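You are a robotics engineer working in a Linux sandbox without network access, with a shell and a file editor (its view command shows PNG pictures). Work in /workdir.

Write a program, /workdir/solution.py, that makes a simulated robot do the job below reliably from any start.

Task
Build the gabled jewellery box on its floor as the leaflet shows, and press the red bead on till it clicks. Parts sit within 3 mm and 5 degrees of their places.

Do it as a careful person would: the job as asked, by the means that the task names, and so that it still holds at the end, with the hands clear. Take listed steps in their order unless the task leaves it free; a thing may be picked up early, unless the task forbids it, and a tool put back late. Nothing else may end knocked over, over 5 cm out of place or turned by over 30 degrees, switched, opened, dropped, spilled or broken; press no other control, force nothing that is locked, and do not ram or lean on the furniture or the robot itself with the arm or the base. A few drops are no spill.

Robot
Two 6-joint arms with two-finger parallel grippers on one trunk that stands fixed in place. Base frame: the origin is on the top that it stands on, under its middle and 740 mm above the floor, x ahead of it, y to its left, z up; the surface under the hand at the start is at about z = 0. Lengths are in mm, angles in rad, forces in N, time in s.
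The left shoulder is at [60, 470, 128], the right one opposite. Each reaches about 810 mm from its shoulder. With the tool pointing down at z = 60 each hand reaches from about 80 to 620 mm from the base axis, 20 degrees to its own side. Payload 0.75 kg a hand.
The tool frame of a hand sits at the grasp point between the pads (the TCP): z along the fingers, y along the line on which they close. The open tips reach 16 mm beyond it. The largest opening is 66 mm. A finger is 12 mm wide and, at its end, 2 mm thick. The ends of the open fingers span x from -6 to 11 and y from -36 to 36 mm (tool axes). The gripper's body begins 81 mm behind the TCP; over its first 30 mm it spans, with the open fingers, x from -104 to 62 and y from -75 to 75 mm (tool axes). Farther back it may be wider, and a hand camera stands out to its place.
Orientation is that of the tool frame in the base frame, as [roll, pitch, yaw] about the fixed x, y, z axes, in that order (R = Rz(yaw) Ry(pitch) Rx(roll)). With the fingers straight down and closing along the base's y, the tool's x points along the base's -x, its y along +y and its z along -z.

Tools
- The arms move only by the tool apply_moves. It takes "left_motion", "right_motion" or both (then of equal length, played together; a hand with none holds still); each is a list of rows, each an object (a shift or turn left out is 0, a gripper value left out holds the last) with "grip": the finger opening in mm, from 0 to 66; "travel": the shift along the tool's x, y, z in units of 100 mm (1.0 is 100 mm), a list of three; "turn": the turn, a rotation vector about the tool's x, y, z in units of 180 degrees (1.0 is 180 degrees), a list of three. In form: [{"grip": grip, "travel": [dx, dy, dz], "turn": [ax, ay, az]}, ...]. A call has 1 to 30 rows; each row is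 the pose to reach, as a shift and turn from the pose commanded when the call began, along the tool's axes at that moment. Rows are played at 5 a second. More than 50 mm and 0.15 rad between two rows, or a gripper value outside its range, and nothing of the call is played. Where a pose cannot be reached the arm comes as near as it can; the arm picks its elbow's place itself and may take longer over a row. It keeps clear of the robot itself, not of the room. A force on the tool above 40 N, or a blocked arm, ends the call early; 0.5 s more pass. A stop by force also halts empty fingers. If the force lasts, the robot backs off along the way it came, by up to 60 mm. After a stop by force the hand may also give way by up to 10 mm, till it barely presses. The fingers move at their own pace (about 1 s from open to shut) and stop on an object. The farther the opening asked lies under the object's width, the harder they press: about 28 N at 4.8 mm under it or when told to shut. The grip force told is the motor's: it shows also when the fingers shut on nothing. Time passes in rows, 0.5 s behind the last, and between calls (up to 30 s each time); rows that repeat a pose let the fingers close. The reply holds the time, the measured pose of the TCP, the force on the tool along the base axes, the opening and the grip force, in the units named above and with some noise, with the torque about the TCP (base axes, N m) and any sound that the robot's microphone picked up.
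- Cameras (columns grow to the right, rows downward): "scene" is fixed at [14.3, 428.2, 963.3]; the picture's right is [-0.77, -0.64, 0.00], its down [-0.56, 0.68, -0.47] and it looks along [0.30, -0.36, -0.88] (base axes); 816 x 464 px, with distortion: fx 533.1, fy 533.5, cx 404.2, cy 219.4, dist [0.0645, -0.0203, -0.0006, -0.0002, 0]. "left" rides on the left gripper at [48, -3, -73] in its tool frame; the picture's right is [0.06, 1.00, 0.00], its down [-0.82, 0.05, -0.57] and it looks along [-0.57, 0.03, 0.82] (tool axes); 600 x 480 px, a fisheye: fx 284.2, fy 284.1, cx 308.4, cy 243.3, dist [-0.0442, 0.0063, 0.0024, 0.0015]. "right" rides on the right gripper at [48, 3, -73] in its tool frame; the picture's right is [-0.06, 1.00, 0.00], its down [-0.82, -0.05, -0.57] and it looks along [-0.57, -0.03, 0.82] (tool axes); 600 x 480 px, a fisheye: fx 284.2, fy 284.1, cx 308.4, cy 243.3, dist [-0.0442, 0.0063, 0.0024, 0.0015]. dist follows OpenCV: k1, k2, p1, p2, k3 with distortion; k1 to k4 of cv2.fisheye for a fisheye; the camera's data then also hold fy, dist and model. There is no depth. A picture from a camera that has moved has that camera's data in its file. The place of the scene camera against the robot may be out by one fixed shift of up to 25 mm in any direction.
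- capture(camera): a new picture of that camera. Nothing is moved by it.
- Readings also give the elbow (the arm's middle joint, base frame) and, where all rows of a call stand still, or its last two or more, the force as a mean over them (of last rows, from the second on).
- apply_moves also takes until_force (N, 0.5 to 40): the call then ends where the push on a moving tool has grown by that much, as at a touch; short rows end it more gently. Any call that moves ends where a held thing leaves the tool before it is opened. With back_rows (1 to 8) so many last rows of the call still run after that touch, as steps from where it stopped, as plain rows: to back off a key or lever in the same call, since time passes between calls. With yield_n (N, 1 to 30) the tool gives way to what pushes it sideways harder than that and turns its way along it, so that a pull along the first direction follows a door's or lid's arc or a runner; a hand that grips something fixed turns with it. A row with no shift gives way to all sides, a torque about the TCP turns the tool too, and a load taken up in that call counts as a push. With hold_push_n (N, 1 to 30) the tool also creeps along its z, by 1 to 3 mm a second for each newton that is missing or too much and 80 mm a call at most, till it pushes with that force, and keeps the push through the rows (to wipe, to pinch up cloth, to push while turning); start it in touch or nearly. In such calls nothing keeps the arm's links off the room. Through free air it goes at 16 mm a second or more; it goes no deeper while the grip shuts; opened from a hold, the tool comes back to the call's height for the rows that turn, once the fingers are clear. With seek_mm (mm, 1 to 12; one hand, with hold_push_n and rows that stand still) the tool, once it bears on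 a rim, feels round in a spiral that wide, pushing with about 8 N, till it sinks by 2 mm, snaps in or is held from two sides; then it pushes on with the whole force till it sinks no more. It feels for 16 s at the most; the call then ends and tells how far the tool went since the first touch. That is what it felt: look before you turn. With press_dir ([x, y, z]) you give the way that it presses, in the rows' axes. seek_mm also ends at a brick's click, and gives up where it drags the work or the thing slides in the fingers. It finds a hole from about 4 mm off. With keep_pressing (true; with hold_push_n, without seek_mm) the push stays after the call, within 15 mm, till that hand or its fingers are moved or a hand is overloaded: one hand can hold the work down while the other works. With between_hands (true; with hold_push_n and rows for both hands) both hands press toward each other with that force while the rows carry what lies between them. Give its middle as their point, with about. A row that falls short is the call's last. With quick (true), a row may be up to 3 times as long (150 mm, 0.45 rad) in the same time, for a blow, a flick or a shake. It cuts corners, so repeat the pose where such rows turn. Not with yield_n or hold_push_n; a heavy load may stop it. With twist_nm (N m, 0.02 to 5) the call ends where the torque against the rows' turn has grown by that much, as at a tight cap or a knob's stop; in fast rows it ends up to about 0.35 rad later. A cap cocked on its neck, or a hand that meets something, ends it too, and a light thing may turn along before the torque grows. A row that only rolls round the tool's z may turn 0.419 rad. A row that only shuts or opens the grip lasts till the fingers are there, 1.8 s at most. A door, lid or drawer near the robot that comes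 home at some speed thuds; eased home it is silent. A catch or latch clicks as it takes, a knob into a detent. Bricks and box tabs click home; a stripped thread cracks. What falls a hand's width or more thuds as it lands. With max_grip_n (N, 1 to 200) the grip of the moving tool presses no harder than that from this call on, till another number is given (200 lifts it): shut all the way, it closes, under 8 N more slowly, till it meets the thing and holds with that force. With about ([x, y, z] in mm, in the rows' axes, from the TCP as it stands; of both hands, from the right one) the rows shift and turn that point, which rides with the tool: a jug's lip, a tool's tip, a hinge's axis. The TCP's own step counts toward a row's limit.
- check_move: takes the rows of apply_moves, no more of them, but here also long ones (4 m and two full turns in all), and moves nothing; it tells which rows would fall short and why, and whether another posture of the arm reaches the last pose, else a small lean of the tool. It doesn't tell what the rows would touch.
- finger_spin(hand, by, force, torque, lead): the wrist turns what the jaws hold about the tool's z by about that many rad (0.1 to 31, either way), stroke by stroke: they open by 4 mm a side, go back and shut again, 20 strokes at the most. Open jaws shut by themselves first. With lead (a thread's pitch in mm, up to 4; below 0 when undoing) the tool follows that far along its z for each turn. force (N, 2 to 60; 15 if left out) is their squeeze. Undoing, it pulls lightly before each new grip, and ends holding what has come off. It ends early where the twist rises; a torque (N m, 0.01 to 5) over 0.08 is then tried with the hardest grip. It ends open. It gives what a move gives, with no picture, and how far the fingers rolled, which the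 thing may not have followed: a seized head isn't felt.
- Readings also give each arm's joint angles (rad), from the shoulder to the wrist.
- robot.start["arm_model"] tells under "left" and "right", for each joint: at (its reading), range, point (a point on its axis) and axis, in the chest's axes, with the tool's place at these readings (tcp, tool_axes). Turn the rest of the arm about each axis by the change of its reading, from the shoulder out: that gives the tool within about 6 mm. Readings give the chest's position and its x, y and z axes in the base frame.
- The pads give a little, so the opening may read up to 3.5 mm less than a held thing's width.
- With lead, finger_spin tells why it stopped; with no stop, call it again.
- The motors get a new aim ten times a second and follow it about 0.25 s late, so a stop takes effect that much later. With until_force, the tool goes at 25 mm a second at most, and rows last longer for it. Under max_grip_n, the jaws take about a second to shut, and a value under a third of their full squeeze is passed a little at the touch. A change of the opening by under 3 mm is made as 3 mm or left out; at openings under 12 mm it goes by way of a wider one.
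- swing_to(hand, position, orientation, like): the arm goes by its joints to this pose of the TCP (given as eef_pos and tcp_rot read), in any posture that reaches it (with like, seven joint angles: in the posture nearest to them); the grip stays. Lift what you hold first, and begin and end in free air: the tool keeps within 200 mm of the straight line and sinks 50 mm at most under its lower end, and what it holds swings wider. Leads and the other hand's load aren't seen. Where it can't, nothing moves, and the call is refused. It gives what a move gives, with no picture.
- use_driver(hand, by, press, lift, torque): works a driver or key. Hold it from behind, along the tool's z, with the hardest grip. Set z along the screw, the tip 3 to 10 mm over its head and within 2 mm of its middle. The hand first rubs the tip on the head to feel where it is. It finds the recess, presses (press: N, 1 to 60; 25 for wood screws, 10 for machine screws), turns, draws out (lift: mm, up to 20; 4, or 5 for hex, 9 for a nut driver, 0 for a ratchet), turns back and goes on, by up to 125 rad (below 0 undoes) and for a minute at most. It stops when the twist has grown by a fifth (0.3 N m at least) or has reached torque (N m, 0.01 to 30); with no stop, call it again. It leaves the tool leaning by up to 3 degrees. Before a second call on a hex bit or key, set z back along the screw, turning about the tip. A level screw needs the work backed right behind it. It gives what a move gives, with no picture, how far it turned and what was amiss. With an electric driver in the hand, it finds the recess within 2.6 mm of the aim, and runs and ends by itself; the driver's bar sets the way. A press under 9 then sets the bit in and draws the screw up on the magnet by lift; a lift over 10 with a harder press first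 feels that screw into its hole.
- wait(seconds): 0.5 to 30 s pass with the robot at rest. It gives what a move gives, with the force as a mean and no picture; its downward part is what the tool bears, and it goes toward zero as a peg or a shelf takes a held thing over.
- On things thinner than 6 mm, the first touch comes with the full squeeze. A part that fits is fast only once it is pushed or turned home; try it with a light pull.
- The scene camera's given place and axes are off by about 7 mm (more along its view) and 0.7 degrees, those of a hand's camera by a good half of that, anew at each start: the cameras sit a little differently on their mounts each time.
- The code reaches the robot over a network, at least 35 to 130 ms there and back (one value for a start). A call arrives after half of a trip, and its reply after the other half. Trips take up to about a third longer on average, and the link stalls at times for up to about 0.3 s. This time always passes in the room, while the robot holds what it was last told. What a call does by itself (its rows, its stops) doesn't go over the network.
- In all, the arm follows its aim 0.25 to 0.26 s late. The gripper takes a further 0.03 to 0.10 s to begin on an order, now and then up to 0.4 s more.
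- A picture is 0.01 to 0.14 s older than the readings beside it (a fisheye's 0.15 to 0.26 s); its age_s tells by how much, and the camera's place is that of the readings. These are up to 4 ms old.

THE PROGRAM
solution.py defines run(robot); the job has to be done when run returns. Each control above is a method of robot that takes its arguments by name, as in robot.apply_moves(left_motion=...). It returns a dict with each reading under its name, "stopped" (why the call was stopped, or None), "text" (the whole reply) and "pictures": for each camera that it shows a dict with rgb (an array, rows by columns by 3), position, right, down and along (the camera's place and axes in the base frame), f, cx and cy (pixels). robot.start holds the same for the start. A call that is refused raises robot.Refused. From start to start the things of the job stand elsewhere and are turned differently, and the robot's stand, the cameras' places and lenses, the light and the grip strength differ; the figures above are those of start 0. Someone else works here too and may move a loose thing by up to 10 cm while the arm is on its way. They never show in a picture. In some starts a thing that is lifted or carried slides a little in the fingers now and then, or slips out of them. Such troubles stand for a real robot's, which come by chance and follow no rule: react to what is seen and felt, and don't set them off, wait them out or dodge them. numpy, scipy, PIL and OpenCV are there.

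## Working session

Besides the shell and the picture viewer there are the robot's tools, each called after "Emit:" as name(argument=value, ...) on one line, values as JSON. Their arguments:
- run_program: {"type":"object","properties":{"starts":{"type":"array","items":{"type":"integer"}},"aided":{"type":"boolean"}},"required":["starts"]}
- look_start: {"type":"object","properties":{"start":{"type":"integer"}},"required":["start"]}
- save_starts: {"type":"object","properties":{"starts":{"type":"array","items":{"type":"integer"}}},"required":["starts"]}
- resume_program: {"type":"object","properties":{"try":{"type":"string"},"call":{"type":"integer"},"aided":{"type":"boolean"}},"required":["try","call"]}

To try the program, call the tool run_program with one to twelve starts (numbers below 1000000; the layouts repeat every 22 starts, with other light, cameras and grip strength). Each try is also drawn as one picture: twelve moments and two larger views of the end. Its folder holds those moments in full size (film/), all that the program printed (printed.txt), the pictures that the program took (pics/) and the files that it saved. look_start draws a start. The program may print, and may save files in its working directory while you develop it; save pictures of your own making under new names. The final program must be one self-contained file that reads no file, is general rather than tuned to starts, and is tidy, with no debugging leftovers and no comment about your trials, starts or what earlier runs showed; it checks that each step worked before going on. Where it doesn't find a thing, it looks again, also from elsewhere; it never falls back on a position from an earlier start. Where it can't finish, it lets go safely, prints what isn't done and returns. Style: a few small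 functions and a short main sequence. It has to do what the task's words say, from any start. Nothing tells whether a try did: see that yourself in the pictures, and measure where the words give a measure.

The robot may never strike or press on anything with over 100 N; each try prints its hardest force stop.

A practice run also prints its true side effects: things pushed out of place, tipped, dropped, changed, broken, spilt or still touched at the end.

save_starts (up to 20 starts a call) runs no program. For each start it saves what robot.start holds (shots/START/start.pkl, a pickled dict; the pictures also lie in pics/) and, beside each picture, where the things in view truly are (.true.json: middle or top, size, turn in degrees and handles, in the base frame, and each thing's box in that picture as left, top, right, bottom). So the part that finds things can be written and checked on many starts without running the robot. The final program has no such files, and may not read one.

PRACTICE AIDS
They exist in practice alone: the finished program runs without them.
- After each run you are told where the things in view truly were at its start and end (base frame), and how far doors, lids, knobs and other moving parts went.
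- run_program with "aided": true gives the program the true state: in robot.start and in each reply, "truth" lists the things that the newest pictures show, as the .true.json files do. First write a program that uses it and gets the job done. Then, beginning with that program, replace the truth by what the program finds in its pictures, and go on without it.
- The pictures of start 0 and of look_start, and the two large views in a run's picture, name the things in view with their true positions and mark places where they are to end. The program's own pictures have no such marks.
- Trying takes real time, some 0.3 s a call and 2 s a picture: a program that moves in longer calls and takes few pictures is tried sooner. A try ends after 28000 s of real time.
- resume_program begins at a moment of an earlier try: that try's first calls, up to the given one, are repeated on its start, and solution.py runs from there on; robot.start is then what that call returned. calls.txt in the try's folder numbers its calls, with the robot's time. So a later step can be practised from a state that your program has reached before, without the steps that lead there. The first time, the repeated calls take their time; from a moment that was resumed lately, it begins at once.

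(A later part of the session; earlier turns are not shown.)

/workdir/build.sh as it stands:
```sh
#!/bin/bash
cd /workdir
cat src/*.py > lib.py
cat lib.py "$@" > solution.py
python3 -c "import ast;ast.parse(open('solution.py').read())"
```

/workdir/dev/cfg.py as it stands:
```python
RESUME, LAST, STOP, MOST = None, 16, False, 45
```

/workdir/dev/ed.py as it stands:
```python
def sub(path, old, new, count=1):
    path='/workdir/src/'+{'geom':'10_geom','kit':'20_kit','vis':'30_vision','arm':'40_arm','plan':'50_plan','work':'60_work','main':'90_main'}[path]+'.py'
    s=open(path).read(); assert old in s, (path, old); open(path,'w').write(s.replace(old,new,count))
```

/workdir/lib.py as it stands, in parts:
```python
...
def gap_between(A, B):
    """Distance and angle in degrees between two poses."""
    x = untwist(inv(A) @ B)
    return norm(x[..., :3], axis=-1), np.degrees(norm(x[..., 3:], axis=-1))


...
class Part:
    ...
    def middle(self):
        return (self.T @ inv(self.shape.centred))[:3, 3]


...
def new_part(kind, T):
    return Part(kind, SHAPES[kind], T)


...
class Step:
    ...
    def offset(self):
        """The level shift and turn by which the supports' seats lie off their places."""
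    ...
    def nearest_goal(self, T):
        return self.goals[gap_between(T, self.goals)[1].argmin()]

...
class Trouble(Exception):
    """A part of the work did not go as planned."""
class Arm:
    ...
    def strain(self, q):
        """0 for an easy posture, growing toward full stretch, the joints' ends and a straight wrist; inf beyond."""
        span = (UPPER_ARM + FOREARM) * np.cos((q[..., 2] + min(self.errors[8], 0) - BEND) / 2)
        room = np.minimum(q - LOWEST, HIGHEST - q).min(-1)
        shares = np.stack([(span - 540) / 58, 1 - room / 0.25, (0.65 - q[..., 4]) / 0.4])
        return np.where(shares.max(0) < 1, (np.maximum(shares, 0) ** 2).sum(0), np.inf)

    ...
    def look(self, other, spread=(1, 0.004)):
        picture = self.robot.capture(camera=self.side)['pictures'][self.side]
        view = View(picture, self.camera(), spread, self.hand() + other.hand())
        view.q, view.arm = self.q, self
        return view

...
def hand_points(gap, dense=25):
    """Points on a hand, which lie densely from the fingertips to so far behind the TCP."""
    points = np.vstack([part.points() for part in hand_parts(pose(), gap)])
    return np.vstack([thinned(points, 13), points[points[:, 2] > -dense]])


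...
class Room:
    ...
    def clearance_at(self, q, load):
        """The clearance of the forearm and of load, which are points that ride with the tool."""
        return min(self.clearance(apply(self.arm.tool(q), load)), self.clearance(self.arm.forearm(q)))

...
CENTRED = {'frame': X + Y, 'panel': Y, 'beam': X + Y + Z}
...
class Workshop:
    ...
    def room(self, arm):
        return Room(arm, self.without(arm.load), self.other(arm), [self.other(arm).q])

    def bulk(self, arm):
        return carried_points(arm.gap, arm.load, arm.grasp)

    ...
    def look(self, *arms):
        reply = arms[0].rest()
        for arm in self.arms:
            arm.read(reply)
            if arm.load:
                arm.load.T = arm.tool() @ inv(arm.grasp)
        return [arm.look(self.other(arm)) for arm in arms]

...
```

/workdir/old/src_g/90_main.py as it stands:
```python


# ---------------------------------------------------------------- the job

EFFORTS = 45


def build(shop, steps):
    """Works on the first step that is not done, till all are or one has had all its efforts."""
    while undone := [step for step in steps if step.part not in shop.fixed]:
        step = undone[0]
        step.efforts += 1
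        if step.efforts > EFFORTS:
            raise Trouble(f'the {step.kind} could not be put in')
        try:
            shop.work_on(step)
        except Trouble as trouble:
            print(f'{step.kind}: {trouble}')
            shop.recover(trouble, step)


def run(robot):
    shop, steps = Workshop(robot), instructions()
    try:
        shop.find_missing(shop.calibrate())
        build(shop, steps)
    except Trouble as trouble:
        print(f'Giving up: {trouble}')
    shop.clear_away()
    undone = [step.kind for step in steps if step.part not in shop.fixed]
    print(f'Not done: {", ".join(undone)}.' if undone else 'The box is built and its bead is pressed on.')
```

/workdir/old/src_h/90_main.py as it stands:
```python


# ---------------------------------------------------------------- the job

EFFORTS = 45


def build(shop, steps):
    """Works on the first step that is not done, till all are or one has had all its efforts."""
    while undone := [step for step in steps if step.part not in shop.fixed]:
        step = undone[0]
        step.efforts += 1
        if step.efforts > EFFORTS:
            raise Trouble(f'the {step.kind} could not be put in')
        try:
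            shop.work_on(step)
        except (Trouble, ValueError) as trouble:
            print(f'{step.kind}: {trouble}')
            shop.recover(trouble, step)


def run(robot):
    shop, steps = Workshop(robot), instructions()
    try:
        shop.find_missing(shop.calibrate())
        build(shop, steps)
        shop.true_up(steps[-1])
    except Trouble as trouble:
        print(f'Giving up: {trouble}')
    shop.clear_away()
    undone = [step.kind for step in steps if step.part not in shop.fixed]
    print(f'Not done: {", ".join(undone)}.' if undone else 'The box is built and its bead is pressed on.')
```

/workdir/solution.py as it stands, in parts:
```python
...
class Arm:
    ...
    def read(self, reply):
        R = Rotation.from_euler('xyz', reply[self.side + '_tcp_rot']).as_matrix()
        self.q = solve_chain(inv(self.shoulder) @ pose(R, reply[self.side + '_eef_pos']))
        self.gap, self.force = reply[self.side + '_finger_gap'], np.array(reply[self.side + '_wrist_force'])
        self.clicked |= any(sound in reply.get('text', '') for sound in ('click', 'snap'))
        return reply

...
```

```bash
cd /workdir && grep -h "TROUBLE" runs/04[2-9]_*/log.txt runs/05*/log.txt | sed -E 's/^ *[0-9]+ +[0-9]+ //; s/\[.*//; s/( <- swing)+/ <- swing/' | cut -c1-170 | sort | uniq -c | sort -rn | head -50
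```

```text
     40 TROUBLE Trouble('left the tool (practice)') travel <- put_in <- carry_out 
     19 TROUBLE Lost('the short wall is out of reach') plan 
     14 TROUBLE Trouble('the short wall does not go in') put_in <- carry_out 
     14 TROUBLE Lost('the gable has moved') reach_for <- take <- carry_out 
     10 TROUBLE Lost('the post is not where it was') locate <- locate <- reach_for <- take <- carry_out 
      8 TROUBLE Trouble('the long wall does not go in') put_in <- carry_out 
      8 TROUBLE Lost('the long wall is out of reach') plan 
      7 TROUBLE Lost('the post is out of reach') plan 
      5 TROUBLE Lost('the post is not where it was') take <- carry_out 
      5 TROUBLE Lost('the post is not where it was') reach_for <- take <- carry_out 
      3 TROUBLE Lost('the post is not where it was') inspect <- make_sure 
      2 TROUBLE Trouble('the bead has moved') reach_for <- take <- carry_out 
      2 TROUBLE Trouble('stopped (right hand): the held thing left the tool; the commanded pose is now the measured  moved <- swing <- travel <- put_in <- carry_out 
      2 TROUBLE Lost('the post is not where it was') reach_for <- drag <- carry_out 
      2 TROUBLE Lost('the panel is not where it was') locate <- locate <- check <- make_sure 
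      2 TROUBLE Lost('the long wall is not where it was') take <- carry_out 
      2 TROUBLE Lost('the bead is out of reach') plan 
      2 TROUBLE Lost('the bead is not where it was') inspect <- make_sure 
      1 TROUBLE Trouble('the right arm fell short') moved <- play <- come_down <- line_up <- enter <- put_in <- carry_out 
      1 TROUBLE Trouble('the post does not go in') put_in <- carry_out 
      1 TROUBLE Trouble('the panel does not go in') put_in <- carry_out 
      1 TROUBLE Trouble('the left arm cannot swing on: it found no way there; nothing moved') swing <- swing <- travel <- face <- face_part <- views_of <- inspect <- make_sure 
      1 TROUBLE Trouble('stopped in row 6 (right hand): the force on the tool passed its limit at 56 N (the readings moved <- play <- come_down <- line_up <- enter <- <genexpr> <
      1 TROUBLE Trouble('stopped in row 4 (right hand): the held thing left the tool; the commanded pose is now the  moved <- play <- follow <- slide <- back_off <- take <- carry
      1 TROUBLE Trouble('stopped (right hand): the held thing left the tool; the commanded pose is now the measured  moved <- swing <- travel <- travel <- examine <- make_sure 
      1 TROUBLE Trouble('stopped (left hand): the held thing left the tool; the commanded pose is now the measured o moved <- swing <- travel <- put_in <- carry_out 
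      1 TROUBLE Trouble('left the tool (practice)') travel <- put_down <- carry_out 
      1 TROUBLE Lost('the short wall is not where it was') inspect <- make_sure 
      1 TROUBLE Lost('the post is not where it was') locate <- locate <- measure <- line_up <- enter <- <genexpr> <- put_in <- carry_out 
      1 TROUBLE Lost('the post is not where it was') locate <- locate <- measure <- enter <- <genexpr> <- put_in <- carry_out 
      1 TROUBLE Lost('the panel is not where it was') take <- carry_out 
      1 TROUBLE Lost('the panel is not where it was') locate <- locate <- reach_for <- take <- carry_out 
      1 TROUBLE Lost('the panel is not where it was') inspect <- make_sure 
      1 TROUBLE Lost('the panel has moved') reach_for <- take <- carry_out 
      1 TROUBLE Lost('the long wall is not where it was') locate <- locate <- check <- make_sure 
      1 TROUBLE Lost('the insert is not where it was') locate <- locate <- reach_for <- take <- carry_out 
      1 TROUBLE Lost('the gable is not where it was') take <- carry_out 
      1 TROUBLE Lost('the bead is not where it was') locate <- locate <- reach_for <- take <- carry_out 
```

```bash
cd /workdir/dev && cat > e1.py <<'E'
from ed import sub
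sub('work', "CENTRED = {'frame': X + Y, 'panel': Y, 'beam': X + Y + Z}", "CENTRED = {'frame': X + Y + Z, 'panel': Y + Z, 'beam': X + Y + Z}")
sub('work', "miss = (goal - part.T)[:3, 3] * CENTRED[part.kind]", "miss = (new_part(part.kind, goal).middle() - part.middle()) * CENTRED[part.kind]")
sub('work', """        distance, degrees = gap_between(beam.part.T, beam.nearest_goal(beam.part.T))
        return distance < 1.6 and degrees < 3.5
""", """        return norm(step.offset()[:2, 3]) < 1.5 and gap_between(beam.part.T, beam.nearest_goal(beam.part.T))[1] < 3.5
""")
sub('arm', '''class Arm:
''', '''class NoWay(Trouble):
    """An arm cannot get to a posture, and stands in free air."""


class Arm:
''')
sub('arm', "raise Trouble(f'the {self.side} arm cannot swing on", "raise NoWay(f'the {self.side} arm cannot swing on")
sub('work', """    def route(self, arm, q):
        return self.room(arm).route(q, self.bulk(arm))

    def travel(self, arm, q):
        route = self.route(arm, q)
        if route is None:
            raise Trouble(""", """    def travel(self, arm, q):
        route = self.room(arm).route(q, self.bulk(arm))
        if route is None:
            raise NoWay(""")
sub('work', """                free = arm.strain(q) < np.inf and self.room(arm).clearance_at(q, hand_points(66)) > 25
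                if free and self.route(arm, q):
                    self.travel(arm, q)
                    views += self.look(arm)
""", """                if arm.strain(q) < np.inf and self.room(arm).clearance_at(q, hand_points(66)) > 25:
                    with contextlib.suppress(NoWay):
                        self.travel(arm, q)
                        views += self.look(arm)
""")
sub('work', """            if self.route(arm, q):
                return self.travel(arm, q)
""", """            with contextlib.suppress(NoWay):
                return self.travel(arm, q)
""")
E
python3 e1.py && cd .. && grep -n "self.route\|shop.route" src/*.py dev/hook.py dev/x_drop2.py; ./build.sh dev/cfg.py dev/hook.py; SKIP="grip|shift|slide|sink|bear| v[0-9]+ q" W=200 dev/lg 051_start49 6 7 | head -40; cat dev/x_drop2.py
```

```text
dev/x_drop2.py:11:    route = self.route(arm, q)
330 STEP 6 short wall
330 PLAN seat short wall right from [-75 -352 50] az-90 t15 pad [0 0 60]  -> [0 80 66] az-0 t15 cost 1.20 cpu 133
335 v058 q0.82 d0.0/0.2  0.77/0.3
343 watch [116 284 232] az-120 t55
346 v059 q0.78 d0.8/0.7 [0.9 -0.5 29.5][-0.2 0.3 -0.5] 0.83/0.2 0.77/0.1
350 v060 q0.70 d0.3/0.1 [-0.3 1.7 3.8][-1.3 0.6 0.2] 0.76/0.4 0.80/0.3
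354 v061 q0.66 d0.3/0.4 [0.6 0.3 3.0][-0.4 0.2 0.7] 0.76/0.2 0.78/0.3
358 v062 q0.68 d0.2/0.2 [-0.1 -0.7 3.1][-0.4 0.1 0.3] 0.79/0.3 0.77/0.3
362 v063 q0.71 d0.2/0.2 [-0.7 -0.9 3.2][-0.5 0.3 0.5] 0.77/0.4 0.79/0.3
366 v064 q0.67 d0.4/0.3 [0.2 0.2 8.5][0.2 0.0 0.4] 0.76/0.2 0.75/0.3
370 v065 q0.67 d0.5/0.1 [-0.2 -0.1 -1.0][-0.1 0.2 0.3] 0.77/0.4 0.78/0.3
374 v066 q0.65 d0.4/0.2 [-0.3 -0.5 4.6][-0.1 0.0 0.4] 0.78/0.4 0.79/0.2
378 v067 q0.67 d0.8/0.5 [-0.9 -0.4 -6.3][0.0 0.5 0.2] 0.78/0.4 0.78/0.3
382 v068 q0.67 d0.6/0.2 [-0.6 -0.6 -14.4][-0.2 0.5 0.1] 0.76/0.9 0.77/0.1
386 v069 q0.67 d0.9/0.6 [-1.4 -0.4 -30.6][0.3 0.8 0.0] 0.75/0.7 0.76/0.4
390 v070 q0.65 d0.7/0.3 [-1.1 0.2 -43.6][0.8 0.9 0.0] 0.75/0.4 0.76/0.3
394 v071 q0.67 d0.5/0.3 [-0.4 -0.0 -57.5][0.9 0.5 -0.1] 0.79/0.4 0.77/0.4
398 v072 q0.80 d1.4/0.9 [1.0 0.4 -68.1][1.1 -0.3 -0.6] 0.76/0.6 0.74/0.7
402 v073 q0.72 d0.7/1.4 [1.3 0.1 -75.6][1.1 0.7 -0.4] 0.70/0.6 0.74/0.5
407 v074 q0.80 d1.7/0.5 [1.7 -0.9 -76.0][-0.5 0.2 0.0] 0.80/0.7 0.74/0.1
407 STEP 7 short wall
407 PLAN seat short wall right from [-133 -352 50] az-90 t25 pad [0 0 60]  -> [0 -80 66] az-0 t25 cost 2.11 cpu 145
412 v075 q0.69 d1.2/0.7  0.69/0.5
417 >> swing_to stopped (right hand): the held thing left the tool; the commanded pose is now the measured one stopped (right hand): the held thing left the tool; the commanded pose is now the measure
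417 TROUBLE Trouble('stopped (right hand): the held thing left the tool; the commanded pose is now the measured  moved <- swing <- travel <- put_in <- carry_out [-89 551 270] [-43 -249 153]
465 found 76 short wall[-8 -277 34][-0.9 -0.2 -0.4] missing [] cpu 169
476 v077 INSPECT q0.72 [-8.2 -276.4 34.1] up [-0.91 0.18 0.36] gain [18533 16692] cpu 175
476 PLAN hold short wall right from [-8 -276 34] az-151 t51 pad [0 -31 70] SCOOP 15  cost 2.99 cpu 182
481 v078 q0.85 d0.4/0.3  0.76/0.5
492 v079 q0.85 d5.3/5.5  0.75/0.2 0.71/0.4
492 EXAMINED pad [0 -26 67] change 4.5/5.5
492 PLAN hold short wall left from OTHER pad [0 0 15]   cost 0.50 cpu 187
499 v080 q0.72 d2.4/0.6  0.64/1.1
511 v081 q0.82 d6.0/9.9  0.75/0.6 0.76/0.4
511 EXAMINED pad [0 -1 23] change 5.9/9.9
511 PLAN seat short wall right from OTHER pad [0 0 60]  -> [0 -80 66] az0 t0 cost 0.69 cpu 190
517 v082 q0.60 d0.8/0.5  0.65/0.2
523 REFUSED swing_to it found no way there; nothing moved
528 watch [41 166 190] az-100 t64
531 v083 q0.73 d4.6/4.2 [-1.5 2.2 34.6][0.2 3.4 -0.5] 0.80/0.3 0.71/0.6

# ---- practice: whole job, but some parts are let fall at a random point of their real route
_travel = Workshop.travel
def travel(self, arm, q):
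    k = DEV['steps'].index(DEV['step']) if DEV.get('step') else -1
    if 'drops' not in DEV and arm.load:
        rng = DEV['rng'] = np.random.default_rng(SEED + int(abs(arm.robot.start['right_eef_pos'][0]) * 10))
        DEV['drops'] = [int(rng.choice(group)) for group in DROPS]; say('will drop', DEV['drops'])
    if not (arm.load and k in DEV['drops']): return _travel(self, arm, q)
    DEV['drops'].remove(k)
    route = self.route(arm, q)
    if route is None: raise Trouble('no way')
    stops = [arm.q] + route
    qs = np.concatenate([np.linspace(a, b, 21)[1:] for a, b in zip(stops, stops[1:])]); P = arm.tool(qs)[:, :3, 3]
    s = np.r_[0, np.cumsum(norm(np.diff(P, axis=0), axis=1))]; i = int(np.searchsorted(s, DEV['rng'].uniform(0.1, 0.85) * s[-1]))
    for w in route[:i // 20]: arm.swing(w)
    arm.swing(qs[i]); arm.load.T = arm.tool() @ inv(arm.grasp)
    say('DROP', arm.load.kind, 'at', fmt(arm.load.middle(), 0), 'of', len(route), 'swings, length %.0f' % s[-1]); print('drop', arm.load.kind, end='; ')
    arm.grip(40); raise Trouble('left the tool (practice)')
Workshop.travel = travel
```

```bash
cd /workdir && cp -r src old/src_j && ./build.sh && wc -l solution.py && grep -n "hook\|RESUME\|truth\|imwrite\|open(" solution.py | head -20; python -c "import ast;ast.parse(open('solution.py').read())"; cat build.sh; cat src/90_main.py
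```

```text
2284 solution.py
969:    """One arm. Its readings differ from the truth by a calibration that it learns from its own pictures."""
#!/bin/bash
cd /workdir
cat src/*.py > lib.py
cat lib.py "$@" > solution.py
python3 -c "import ast;ast.parse(open('solution.py').read())"


# ---------------------------------------------------------------- the job

EFFORTS = 45
TROUBLES = (Trouble, ValueError)  # A fit or a search that has nothing to go on raises ValueError.


def build(shop, steps):
    """Works on the first step that is not done, till all are or one has had all its efforts."""
    while undone := [step for step in steps if step.part not in shop.fixed]:
        step = undone[0]
        step.efforts += 1
        if step.efforts > EFFORTS:
            raise Trouble(f'the {step.kind} could not be put in')
        try:
            shop.work_on(step)
        except TROUBLES as trouble:
            print(f'{step.kind}: {trouble}')
            shop.recover(trouble, step)


def run(robot):
    shop, steps = Workshop(robot), instructions()
    try:
        shop.find_missing(shop.calibrate())
        build(shop, steps)
        shop.true_up(steps[-1])
    except TROUBLES as trouble:
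        print(f'Stopped: {trouble}')
    shop.clear_away()
    undone = [step.kind for step in steps if step.part not in shop.fixed]
    print(f'Not done: {", ".join(undone)}.' if undone else 'The box is built and its bead is pressed on.')
```

Emit:
run_program(starts=[42,43,51,53,54,55])

```text
start 42: the program ran to its end; ended at 1263 s after 1021 calls; force stops 0; side effects: none; picture: runs/052_start42/film.png
truly, at the start (base frame, mm): grooved post middle [434.0, 312.0, 60.0], turned -90.0 degrees; grooved post middle [376.0, 312.0, 60.0], turned -90.0 degrees; grooved post middle [318.0, 312.0, 60.0], turned -90.0 degrees; grooved post middle [260.0, 312.0, 60.0], turned -90.0 degrees; long wall middle [264.0, -275.0, 50.0], turned -90.0 degrees; short wall middle [264.0, -422.0, 50.0], turned -90.0 degrees; long wall middle [206.0, -275.0, 50.0], turned -90.0 degrees; short wall middle [206.0, -422.0, 50.0], turned -90.0 degrees; ring insert middle [403.0, -272.0, 38.0], turned -11.0 degrees; eaves frame middle [412.0, 170.0, 24.0], turned -90.0 degrees; pointed gable middle [334.0, -422.0, 45.0], turned -90.0 degrees; pointed gable middle [409.0, -422.0, 45.0], turned -90.0 degrees; roof panel middle [303.0, 170.0, 25.0], turned -90.0 degrees; roof panel middle [122.0, 139.0, 19.0], turned -75.0 degrees; ridge beam middle [128.0, -141.0, 18.0], turned 23.0 degrees; ridge bead middle [162.0, 312.0, 8.0], turned 135.0 degrees
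truly, at the end (base frame, mm): grooved post middle [299.0, 10.0, 64.0], turned 90.0 degrees; grooved post middle [298.0, -150.0, 64.0], turned 180.0 degrees; grooved post middle [380.0, -150.0, 64.0], turned -90.0 degrees; long wall middle [298.0, -70.0, 66.0], turned -90.0 degrees; short wall middle [338.0, -150.0, 66.0], turned 0.0 degrees; eaves frame middle [340.0, -70.0, 116.0], turned -90.0 degrees; pointed gable middle [341.0, -8.0, 137.0], turned 180.0 degrees; pointed gable middle [340.0, -132.0, 137.0], turned 180.0 degrees; roof panel middle [375.0, -70.0, 143.0], turned 90.0 degrees; roof panel middle [306.0, -70.0, 143.0], turned -90.0 degrees; ridge beam middle [340.0, -69.0, 170.0], turned 89.0 degrees; ridge bead middle [340.0, -69.0, 179.0], turned -105.0 degrees; beech block middle [234.0, -645.0, 14.0], turned -90.0 degrees; stain bottle middle [114.0, -632.0, 39.0], turned -90.0 degrees; wax brush middle [119.0, -712.0, 45.0], turned -90.0 degrees; burnisher middle [39.0, -632.0, 39.0], turned -90.0 degrees
The box is built and its bead is pressed on.

start 43: the program ran to its end; ended at 1474 s after 1175 calls; force stops 0; side effects: none; picture: runs/052_start43/film.png
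truly, at the start (base frame, mm): grooved post middle [434.0, 312.0, 60.0], turned -90.0 degrees; grooved post middle [376.0, 312.0, 60.0], turned -90.0 degrees; grooved post middle [318.0, 312.0, 60.0], turned -90.0 degrees; grooved post middle [260.0, 312.0, 60.0], turned -90.0 degrees; long wall middle [264.0, -275.0, 50.0], turned -90.0 degrees; short wall middle [264.0, -422.0, 50.0], turned -90.0 degrees; long wall middle [206.0, -275.0, 50.0], turned -90.0 degrees; short wall middle [206.0, -422.0, 50.0], turned -90.0 degrees; ring insert middle [401.0, -289.0, 38.0], turned -2.0 degrees; eaves frame middle [412.0, 170.0, 24.0], turned -90.0 degrees; pointed gable middle [334.0, -422.0, 45.0], turned -90.0 degrees; pointed gable middle [409.0, -422.0, 45.0], turned -90.0 degrees; roof panel middle [303.0, 170.0, 25.0], turned -90.0 degrees; roof panel middle [166.0, 150.0, 24.0], turned 47.0 degrees; ridge beam middle [113.0, -255.0, 11.0], turned 62.0 degrees; ridge bead middle [163.0, 273.0, 8.0], turned 167.0 degrees
truly, at the end (base frame, mm): grooved post middle [381.0, 10.0, 64.0], turned 0.0 degrees; grooved post middle [298.0, 11.0, 64.0], turned 90.0 degrees; grooved post middle [297.0, -150.0, 64.0], turned 180.0 degrees; grooved post middle [380.0, -151.0, 64.0], turned -90.0 degrees; short wall middle [339.0, 10.0, 66.0], turned 180.0 degrees; long wall middle [298.0, -70.0, 66.0], turned -91.0 degrees; short wall middle [338.0, -150.0, 66.0], turned 0.0 degrees; eaves frame middle [338.0, -70.0, 116.0], turned -90.0 degrees; pointed gable middle [339.0, -132.0, 137.0], turned 180.0 degrees; pointed gable middle [339.0, -7.0, 137.0], turned 0.0 degrees; roof panel middle [373.0, -71.0, 143.0], turned 90.0 degrees; roof panel middle [304.0,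 -69.0, 143.0], turned -90.0 degrees; ridge beam middle [339.0, -70.0, 170.0], turned 90.0 degrees; ridge bead middle [338.0, -70.0, 179.0], turned 105.0 degrees; beech block middle [234.0, -645.0, 14.0], turned -90.0 degrees; stain bottle middle [114.0, -632.0, 39.0], turned -90.0 degrees
The box is built and its bead is pressed on.

start 51: the program ran to its end; ended at 1304 s after 1067 calls; force stops 0; side effects: none; picture: runs/052_start51/film.png
truly, at the start (base frame, mm): grooved post middle [434.0, 312.0, 60.0], turned -90.0 degrees; grooved post middle [376.0, 312.0, 60.0], turned -90.0 degrees; grooved post middle [318.0, 312.0, 60.0], turned -90.0 degrees; grooved post middle [260.0, 312.0, 60.0], turned -90.0 degrees; long wall middle [264.0, -275.0, 50.0], turned -90.0 degrees; short wall middle [264.0, -422.0, 50.0], turned -90.0 degrees; long wall middle [206.0, -275.0, 50.0], turned -90.0 degrees; short wall middle [206.0, -422.0, 50.0], turned -90.0 degrees; ring insert middle [403.0, -268.0, 38.0], turned 115.0 degrees; eaves frame middle [412.0, 170.0, 24.0], turned -90.0 degrees; pointed gable middle [334.0, -422.0, 45.0], turned -90.0 degrees; pointed gable middle [409.0, -422.0, 45.0], turned -90.0 degrees; roof panel middle [303.0, 170.0, 25.0], turned -90.0 degrees; roof panel middle [167.0, 200.0, 24.0], turned 179.0 degrees; ridge beam middle [138.0, -7.0, 18.0], turned 124.0 degrees; ridge bead middle [102.0, 268.0, 8.0], turned -147.0 degrees
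truly, at the end (base frame, mm): grooved post middle [298.0, 10.0, 64.0], turned 89.0 degrees; grooved post middle [297.0, -151.0, 64.0], turned 180.0 degrees; grooved post middle [379.0, -151.0, 64.0], turned -90.0 degrees; short wall middle [339.0, 10.0, 66.0], turned -180.0 degrees; long wall middle [298.0, -71.0, 66.0], turned -90.0 degrees; short wall middle [338.0, -151.0, 66.0], turned 180.0 degrees; eaves frame middle [339.0, -70.0, 116.0], turned -90.0 degrees; pointed gable middle [339.0, -133.0, 137.0], turned 180.0 degrees; pointed gable middle [339.0, -9.0, 137.0], turned 0.0 degrees; roof panel middle [304.0, -70.0, 143.0], turned -90.0 degrees; roof panel middle [373.0, -70.0, 143.0], turned 90.0 degrees; ridge beam middle [338.0, -71.0, 170.0], turned 90.0 degrees; ridge bead middle [338.0, -71.0, 179.0], turned -175.0 degrees; beech block middle [234.0, -645.0, 14.0], turned -90.0 degrees; stain bottle middle [114.0, -632.0, 39.0], turned -90.0 degrees; wax brush middle [119.0, -712.0, 45.0], turned -90.0 degrees
The box is built and its bead is pressed on.

start 53: the program ran to its end; ended at 1284 s after 1025 calls; force stops 0; side effects: none; picture: runs/052_start53/film.png
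truly, at the start (base frame, mm): grooved post middle [434.0, 312.0, 60.0], turned -90.0 degrees; grooved post middle [376.0, 312.0, 60.0], turned -90.0 degrees; grooved post middle [318.0, 312.0, 60.0], turned -90.0 degrees; grooved post middle [260.0, 312.0, 60.0], turned -90.0 degrees; long wall middle [264.0, -275.0, 50.0], turned -90.0 degrees; short wall middle [264.0, -422.0, 50.0], turned -90.0 degrees; long wall middle [206.0, -275.0, 50.0], turned -90.0 degrees; short wall middle [206.0, -422.0, 50.0], turned -90.0 degrees; ring insert middle [416.0, -275.0, 38.0], turned -90.0 degrees; eaves frame middle [412.0, 170.0, 24.0], turned -90.0 degrees; pointed gable middle [334.0, -422.0, 45.0], turned -90.0 degrees; pointed gable middle [409.0, -422.0, 45.0], turned -90.0 degrees; roof panel middle [303.0, 170.0, 25.0], turned -90.0 degrees; roof panel middle [134.0, 199.0, 13.0], turned 87.0 degrees; ridge beam middle [178.0, -58.0, 23.0], turned -18.0 degrees; ridge bead middle [175.0, 85.0, 20.0], turned -40.0 degrees
truly, at the end (base frame, mm): grooved post middle [298.0, 10.0, 64.0], turned 89.0 degrees; grooved post middle [298.0, -150.0, 64.0], turned 180.0 degrees; grooved post middle [380.0, -150.0, 64.0], turned -90.0 degrees; long wall middle [380.0, -70.0, 66.0], turned -90.0 degrees; short wall middle [339.0, 10.0, 66.0], turned 0.0 degrees; long wall middle [298.0, -71.0, 66.0], turned -90.0 degrees; short wall middle [339.0, -150.0, 66.0], turned 0.0 degrees; eaves frame middle [339.0, -70.0, 116.0], turned -90.0 degrees; pointed gable middle [339.0, -132.0, 137.0], turned 180.0 degrees; pointed gable middle [340.0, -8.0, 137.0], turned 0.0 degrees; roof panel middle [374.0, -70.0, 143.0], turned 90.0 degrees; roof panel middle [305.0, -70.0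, 143.0], turned -90.0 degrees; ridge beam middle [340.0, -71.0, 170.0], turned -90.0 degrees; ridge bead middle [340.0, -71.0, 179.0], turned -38.0 degrees; beech block middle [234.0, -645.0, 14.0], turned -90.0 degrees; stain bottle middle [114.0, -632.0, 39.0], turned -90.0 degrees
The box is built and its bead is pressed on.

start 54: the program ran to its end; ended at 1310 s after 1089 calls; force stops 0; side effects: none; picture: runs/052_start54/film.png
truly, at the start (base frame, mm): grooved post middle [434.0, 312.0, 60.0], turned -90.0 degrees; grooved post middle [376.0, 312.0, 60.0], turned -90.0 degrees; grooved post middle [318.0, 312.0, 60.0], turned -90.0 degrees; grooved post middle [260.0, 312.0, 60.0], turned -90.0 degrees; long wall middle [264.0, -275.0, 50.0], turned -90.0 degrees; short wall middle [264.0, -422.0, 50.0], turned -90.0 degrees; long wall middle [206.0, -275.0, 50.0], turned -90.0 degrees; short wall middle [206.0, -422.0, 50.0], turned -90.0 degrees; ring insert middle [381.0, -256.0, 38.0], turned -9.0 degrees; eaves frame middle [412.0, 170.0, 24.0], turned -90.0 degrees; pointed gable middle [334.0, -422.0, 45.0], turned -90.0 degrees; pointed gable middle [409.0, -422.0, 45.0], turned -90.0 degrees; roof panel middle [303.0, 170.0, 25.0], turned -90.0 degrees; roof panel middle [190.0, 122.0, 25.0], turned 96.0 degrees; ridge beam middle [150.0, -54.0, 20.0], turned -144.0 degrees; ridge bead middle [199.0, 347.0, 20.0], turned -81.0 degrees
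truly, at the end (base frame, mm): grooved post middle [380.0, 10.0, 64.0], turned 0.0 degrees; grooved post middle [298.0, 10.0, 64.0], turned 89.0 degrees; grooved post middle [297.0, -150.0, 64.0], turned -178.0 degrees; grooved post middle [379.0, -151.0, 64.0], turned -91.0 degrees; short wall middle [340.0, 10.0, 66.0], turned -1.0 degrees; long wall middle [298.0, -70.0, 66.0], turned -91.0 degrees; short wall middle [338.0, -150.0, 66.0], turned -1.0 degrees; eaves frame middle [339.0, -70.0, 116.0], turned -91.0 degrees; pointed gable middle [338.0, -132.0, 137.0], turned 179.0 degrees; pointed gable middle [340.0, -8.0, 137.0], turned 179.0 degrees; roof panel middle [374.0, -71.0, 143.0], turned 89.0 degrees; roof panel middle [304.0, -71.0, 143.0], turned -91.0 degrees; ridge beam middle [339.0, -71.0, 170.0], turned -91.0 degrees; ridge bead middle [339.0, -71.0, 179.0], turned -21.0 degrees; beech block middle [234.0, -645.0, 14.0], turned -90.0 degrees; stain bottle middle [114.0, -632.0, 39.0], turned -90.0 degrees
The box is built and its bead is pressed on.

start 55: the program ran to its end; ended at 1312 s after 1072 calls; force stops 0; side effects: none; picture: runs/052_start55/film.png
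truly, at the start (base frame, mm): grooved post middle [434.0, 312.0, 60.0], turned -90.0 degrees; grooved post middle [376.0, 312.0, 60.0], turned -90.0 degrees; grooved post middle [318.0, 312.0, 60.0], turned -90.0 degrees; grooved post middle [260.0, 312.0, 60.0], turned -90.0 degrees; long wall middle [264.0, -275.0, 50.0], turned -90.0 degrees; short wall middle [264.0, -422.0, 50.0], turned -90.0 degrees; long wall middle [206.0, -275.0, 50.0], turned -90.0 degrees; short wall middle [206.0, -422.0, 50.0], turned -90.0 degrees; ring insert middle [400.0, -277.0, 38.0], turned 122.0 degrees; eaves frame middle [412.0, 170.0, 24.0], turned -90.0 degrees; pointed gable middle [334.0, -422.0, 45.0], turned -90.0 degrees; pointed gable middle [409.0, -422.0, 45.0], turned -90.0 degrees; roof panel middle [303.0, 170.0, 25.0], turned -90.0 degrees; roof panel middle [164.0, 125.0, 23.0], turned 81.0 degrees; ridge beam middle [109.0, -298.0, 17.0], turned 140.0 degrees; ridge bead middle [186.0, -3.0, 20.0], turned 129.0 degrees
truly, at the end (base frame, mm): grooved post middle [380.0, 10.0, 64.0], turned 0.0 degrees; grooved post middle [298.0, 10.0, 64.0], turned 90.0 degrees; grooved post middle [298.0, -151.0, 64.0], turned -180.0 degrees; grooved post middle [380.0, -150.0, 64.0], turned -90.0 degrees; short wall middle [339.0, 10.0, 66.0], turned -180.0 degrees; long wall middle [298.0, -71.0, 66.0], turned -90.0 degrees; short wall middle [338.0, -151.0, 66.0], turned -180.0 degrees; eaves frame middle [340.0, -70.0, 116.0], turned -90.0 degrees; pointed gable middle [339.0, -132.0, 137.0], turned 180.0 degrees; roof panel middle [374.0, -71.0, 143.0], turned 90.0 degrees; roof panel middle [305.0, -71.0, 143.0], turned -90.0 degrees; ridge beam middle [339.0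, -71.0, 170.0], turned 90.0 degrees; ridge bead middle [339.0, -71.0, 179.0], turned 130.0 degrees; beech block middle [234.0, -645.0, 14.0], turned -90.0 degrees; stain bottle middle [114.0, -632.0, 39.0], turned -90.0 degrees; wax brush middle [119.0, -712.0, 45.0], turned -90.0 degrees
The box is built and its bead is pressed on.
```

```bash
cd /workdir && for s in 42 43 51 53 54 55; do echo "== $s"; cat runs/052_start$s/printed.txt; grep -i -c "thud" runs/052_start$s/calls.txt; grep -i -c "click" runs/052_start$s/calls.txt; done; ls runs/052_start42; tail -5 runs/052_start42/calls.txt
```

```text
== 42
The box is built and its bead is pressed on.
0
0
== 43
The box is built and its bead is pressed on.
0
0
== 51
The box is built and its bead is pressed on.
0
0
== 53
The box is built and its bead is pressed on.
0
0
== 54
The box is built and its bead is pressed on.
0
0
== 55
The box is built and its bead is pressed on.
0
0
calls.txt
film
film.png
pics
printed.txt
solution.py
1016 1255.5 s capture
1017 1258.9 s swing_to
1018 1259.9 s wait
1019 1260.0 s capture
1020 1262.9 s swing_to
```

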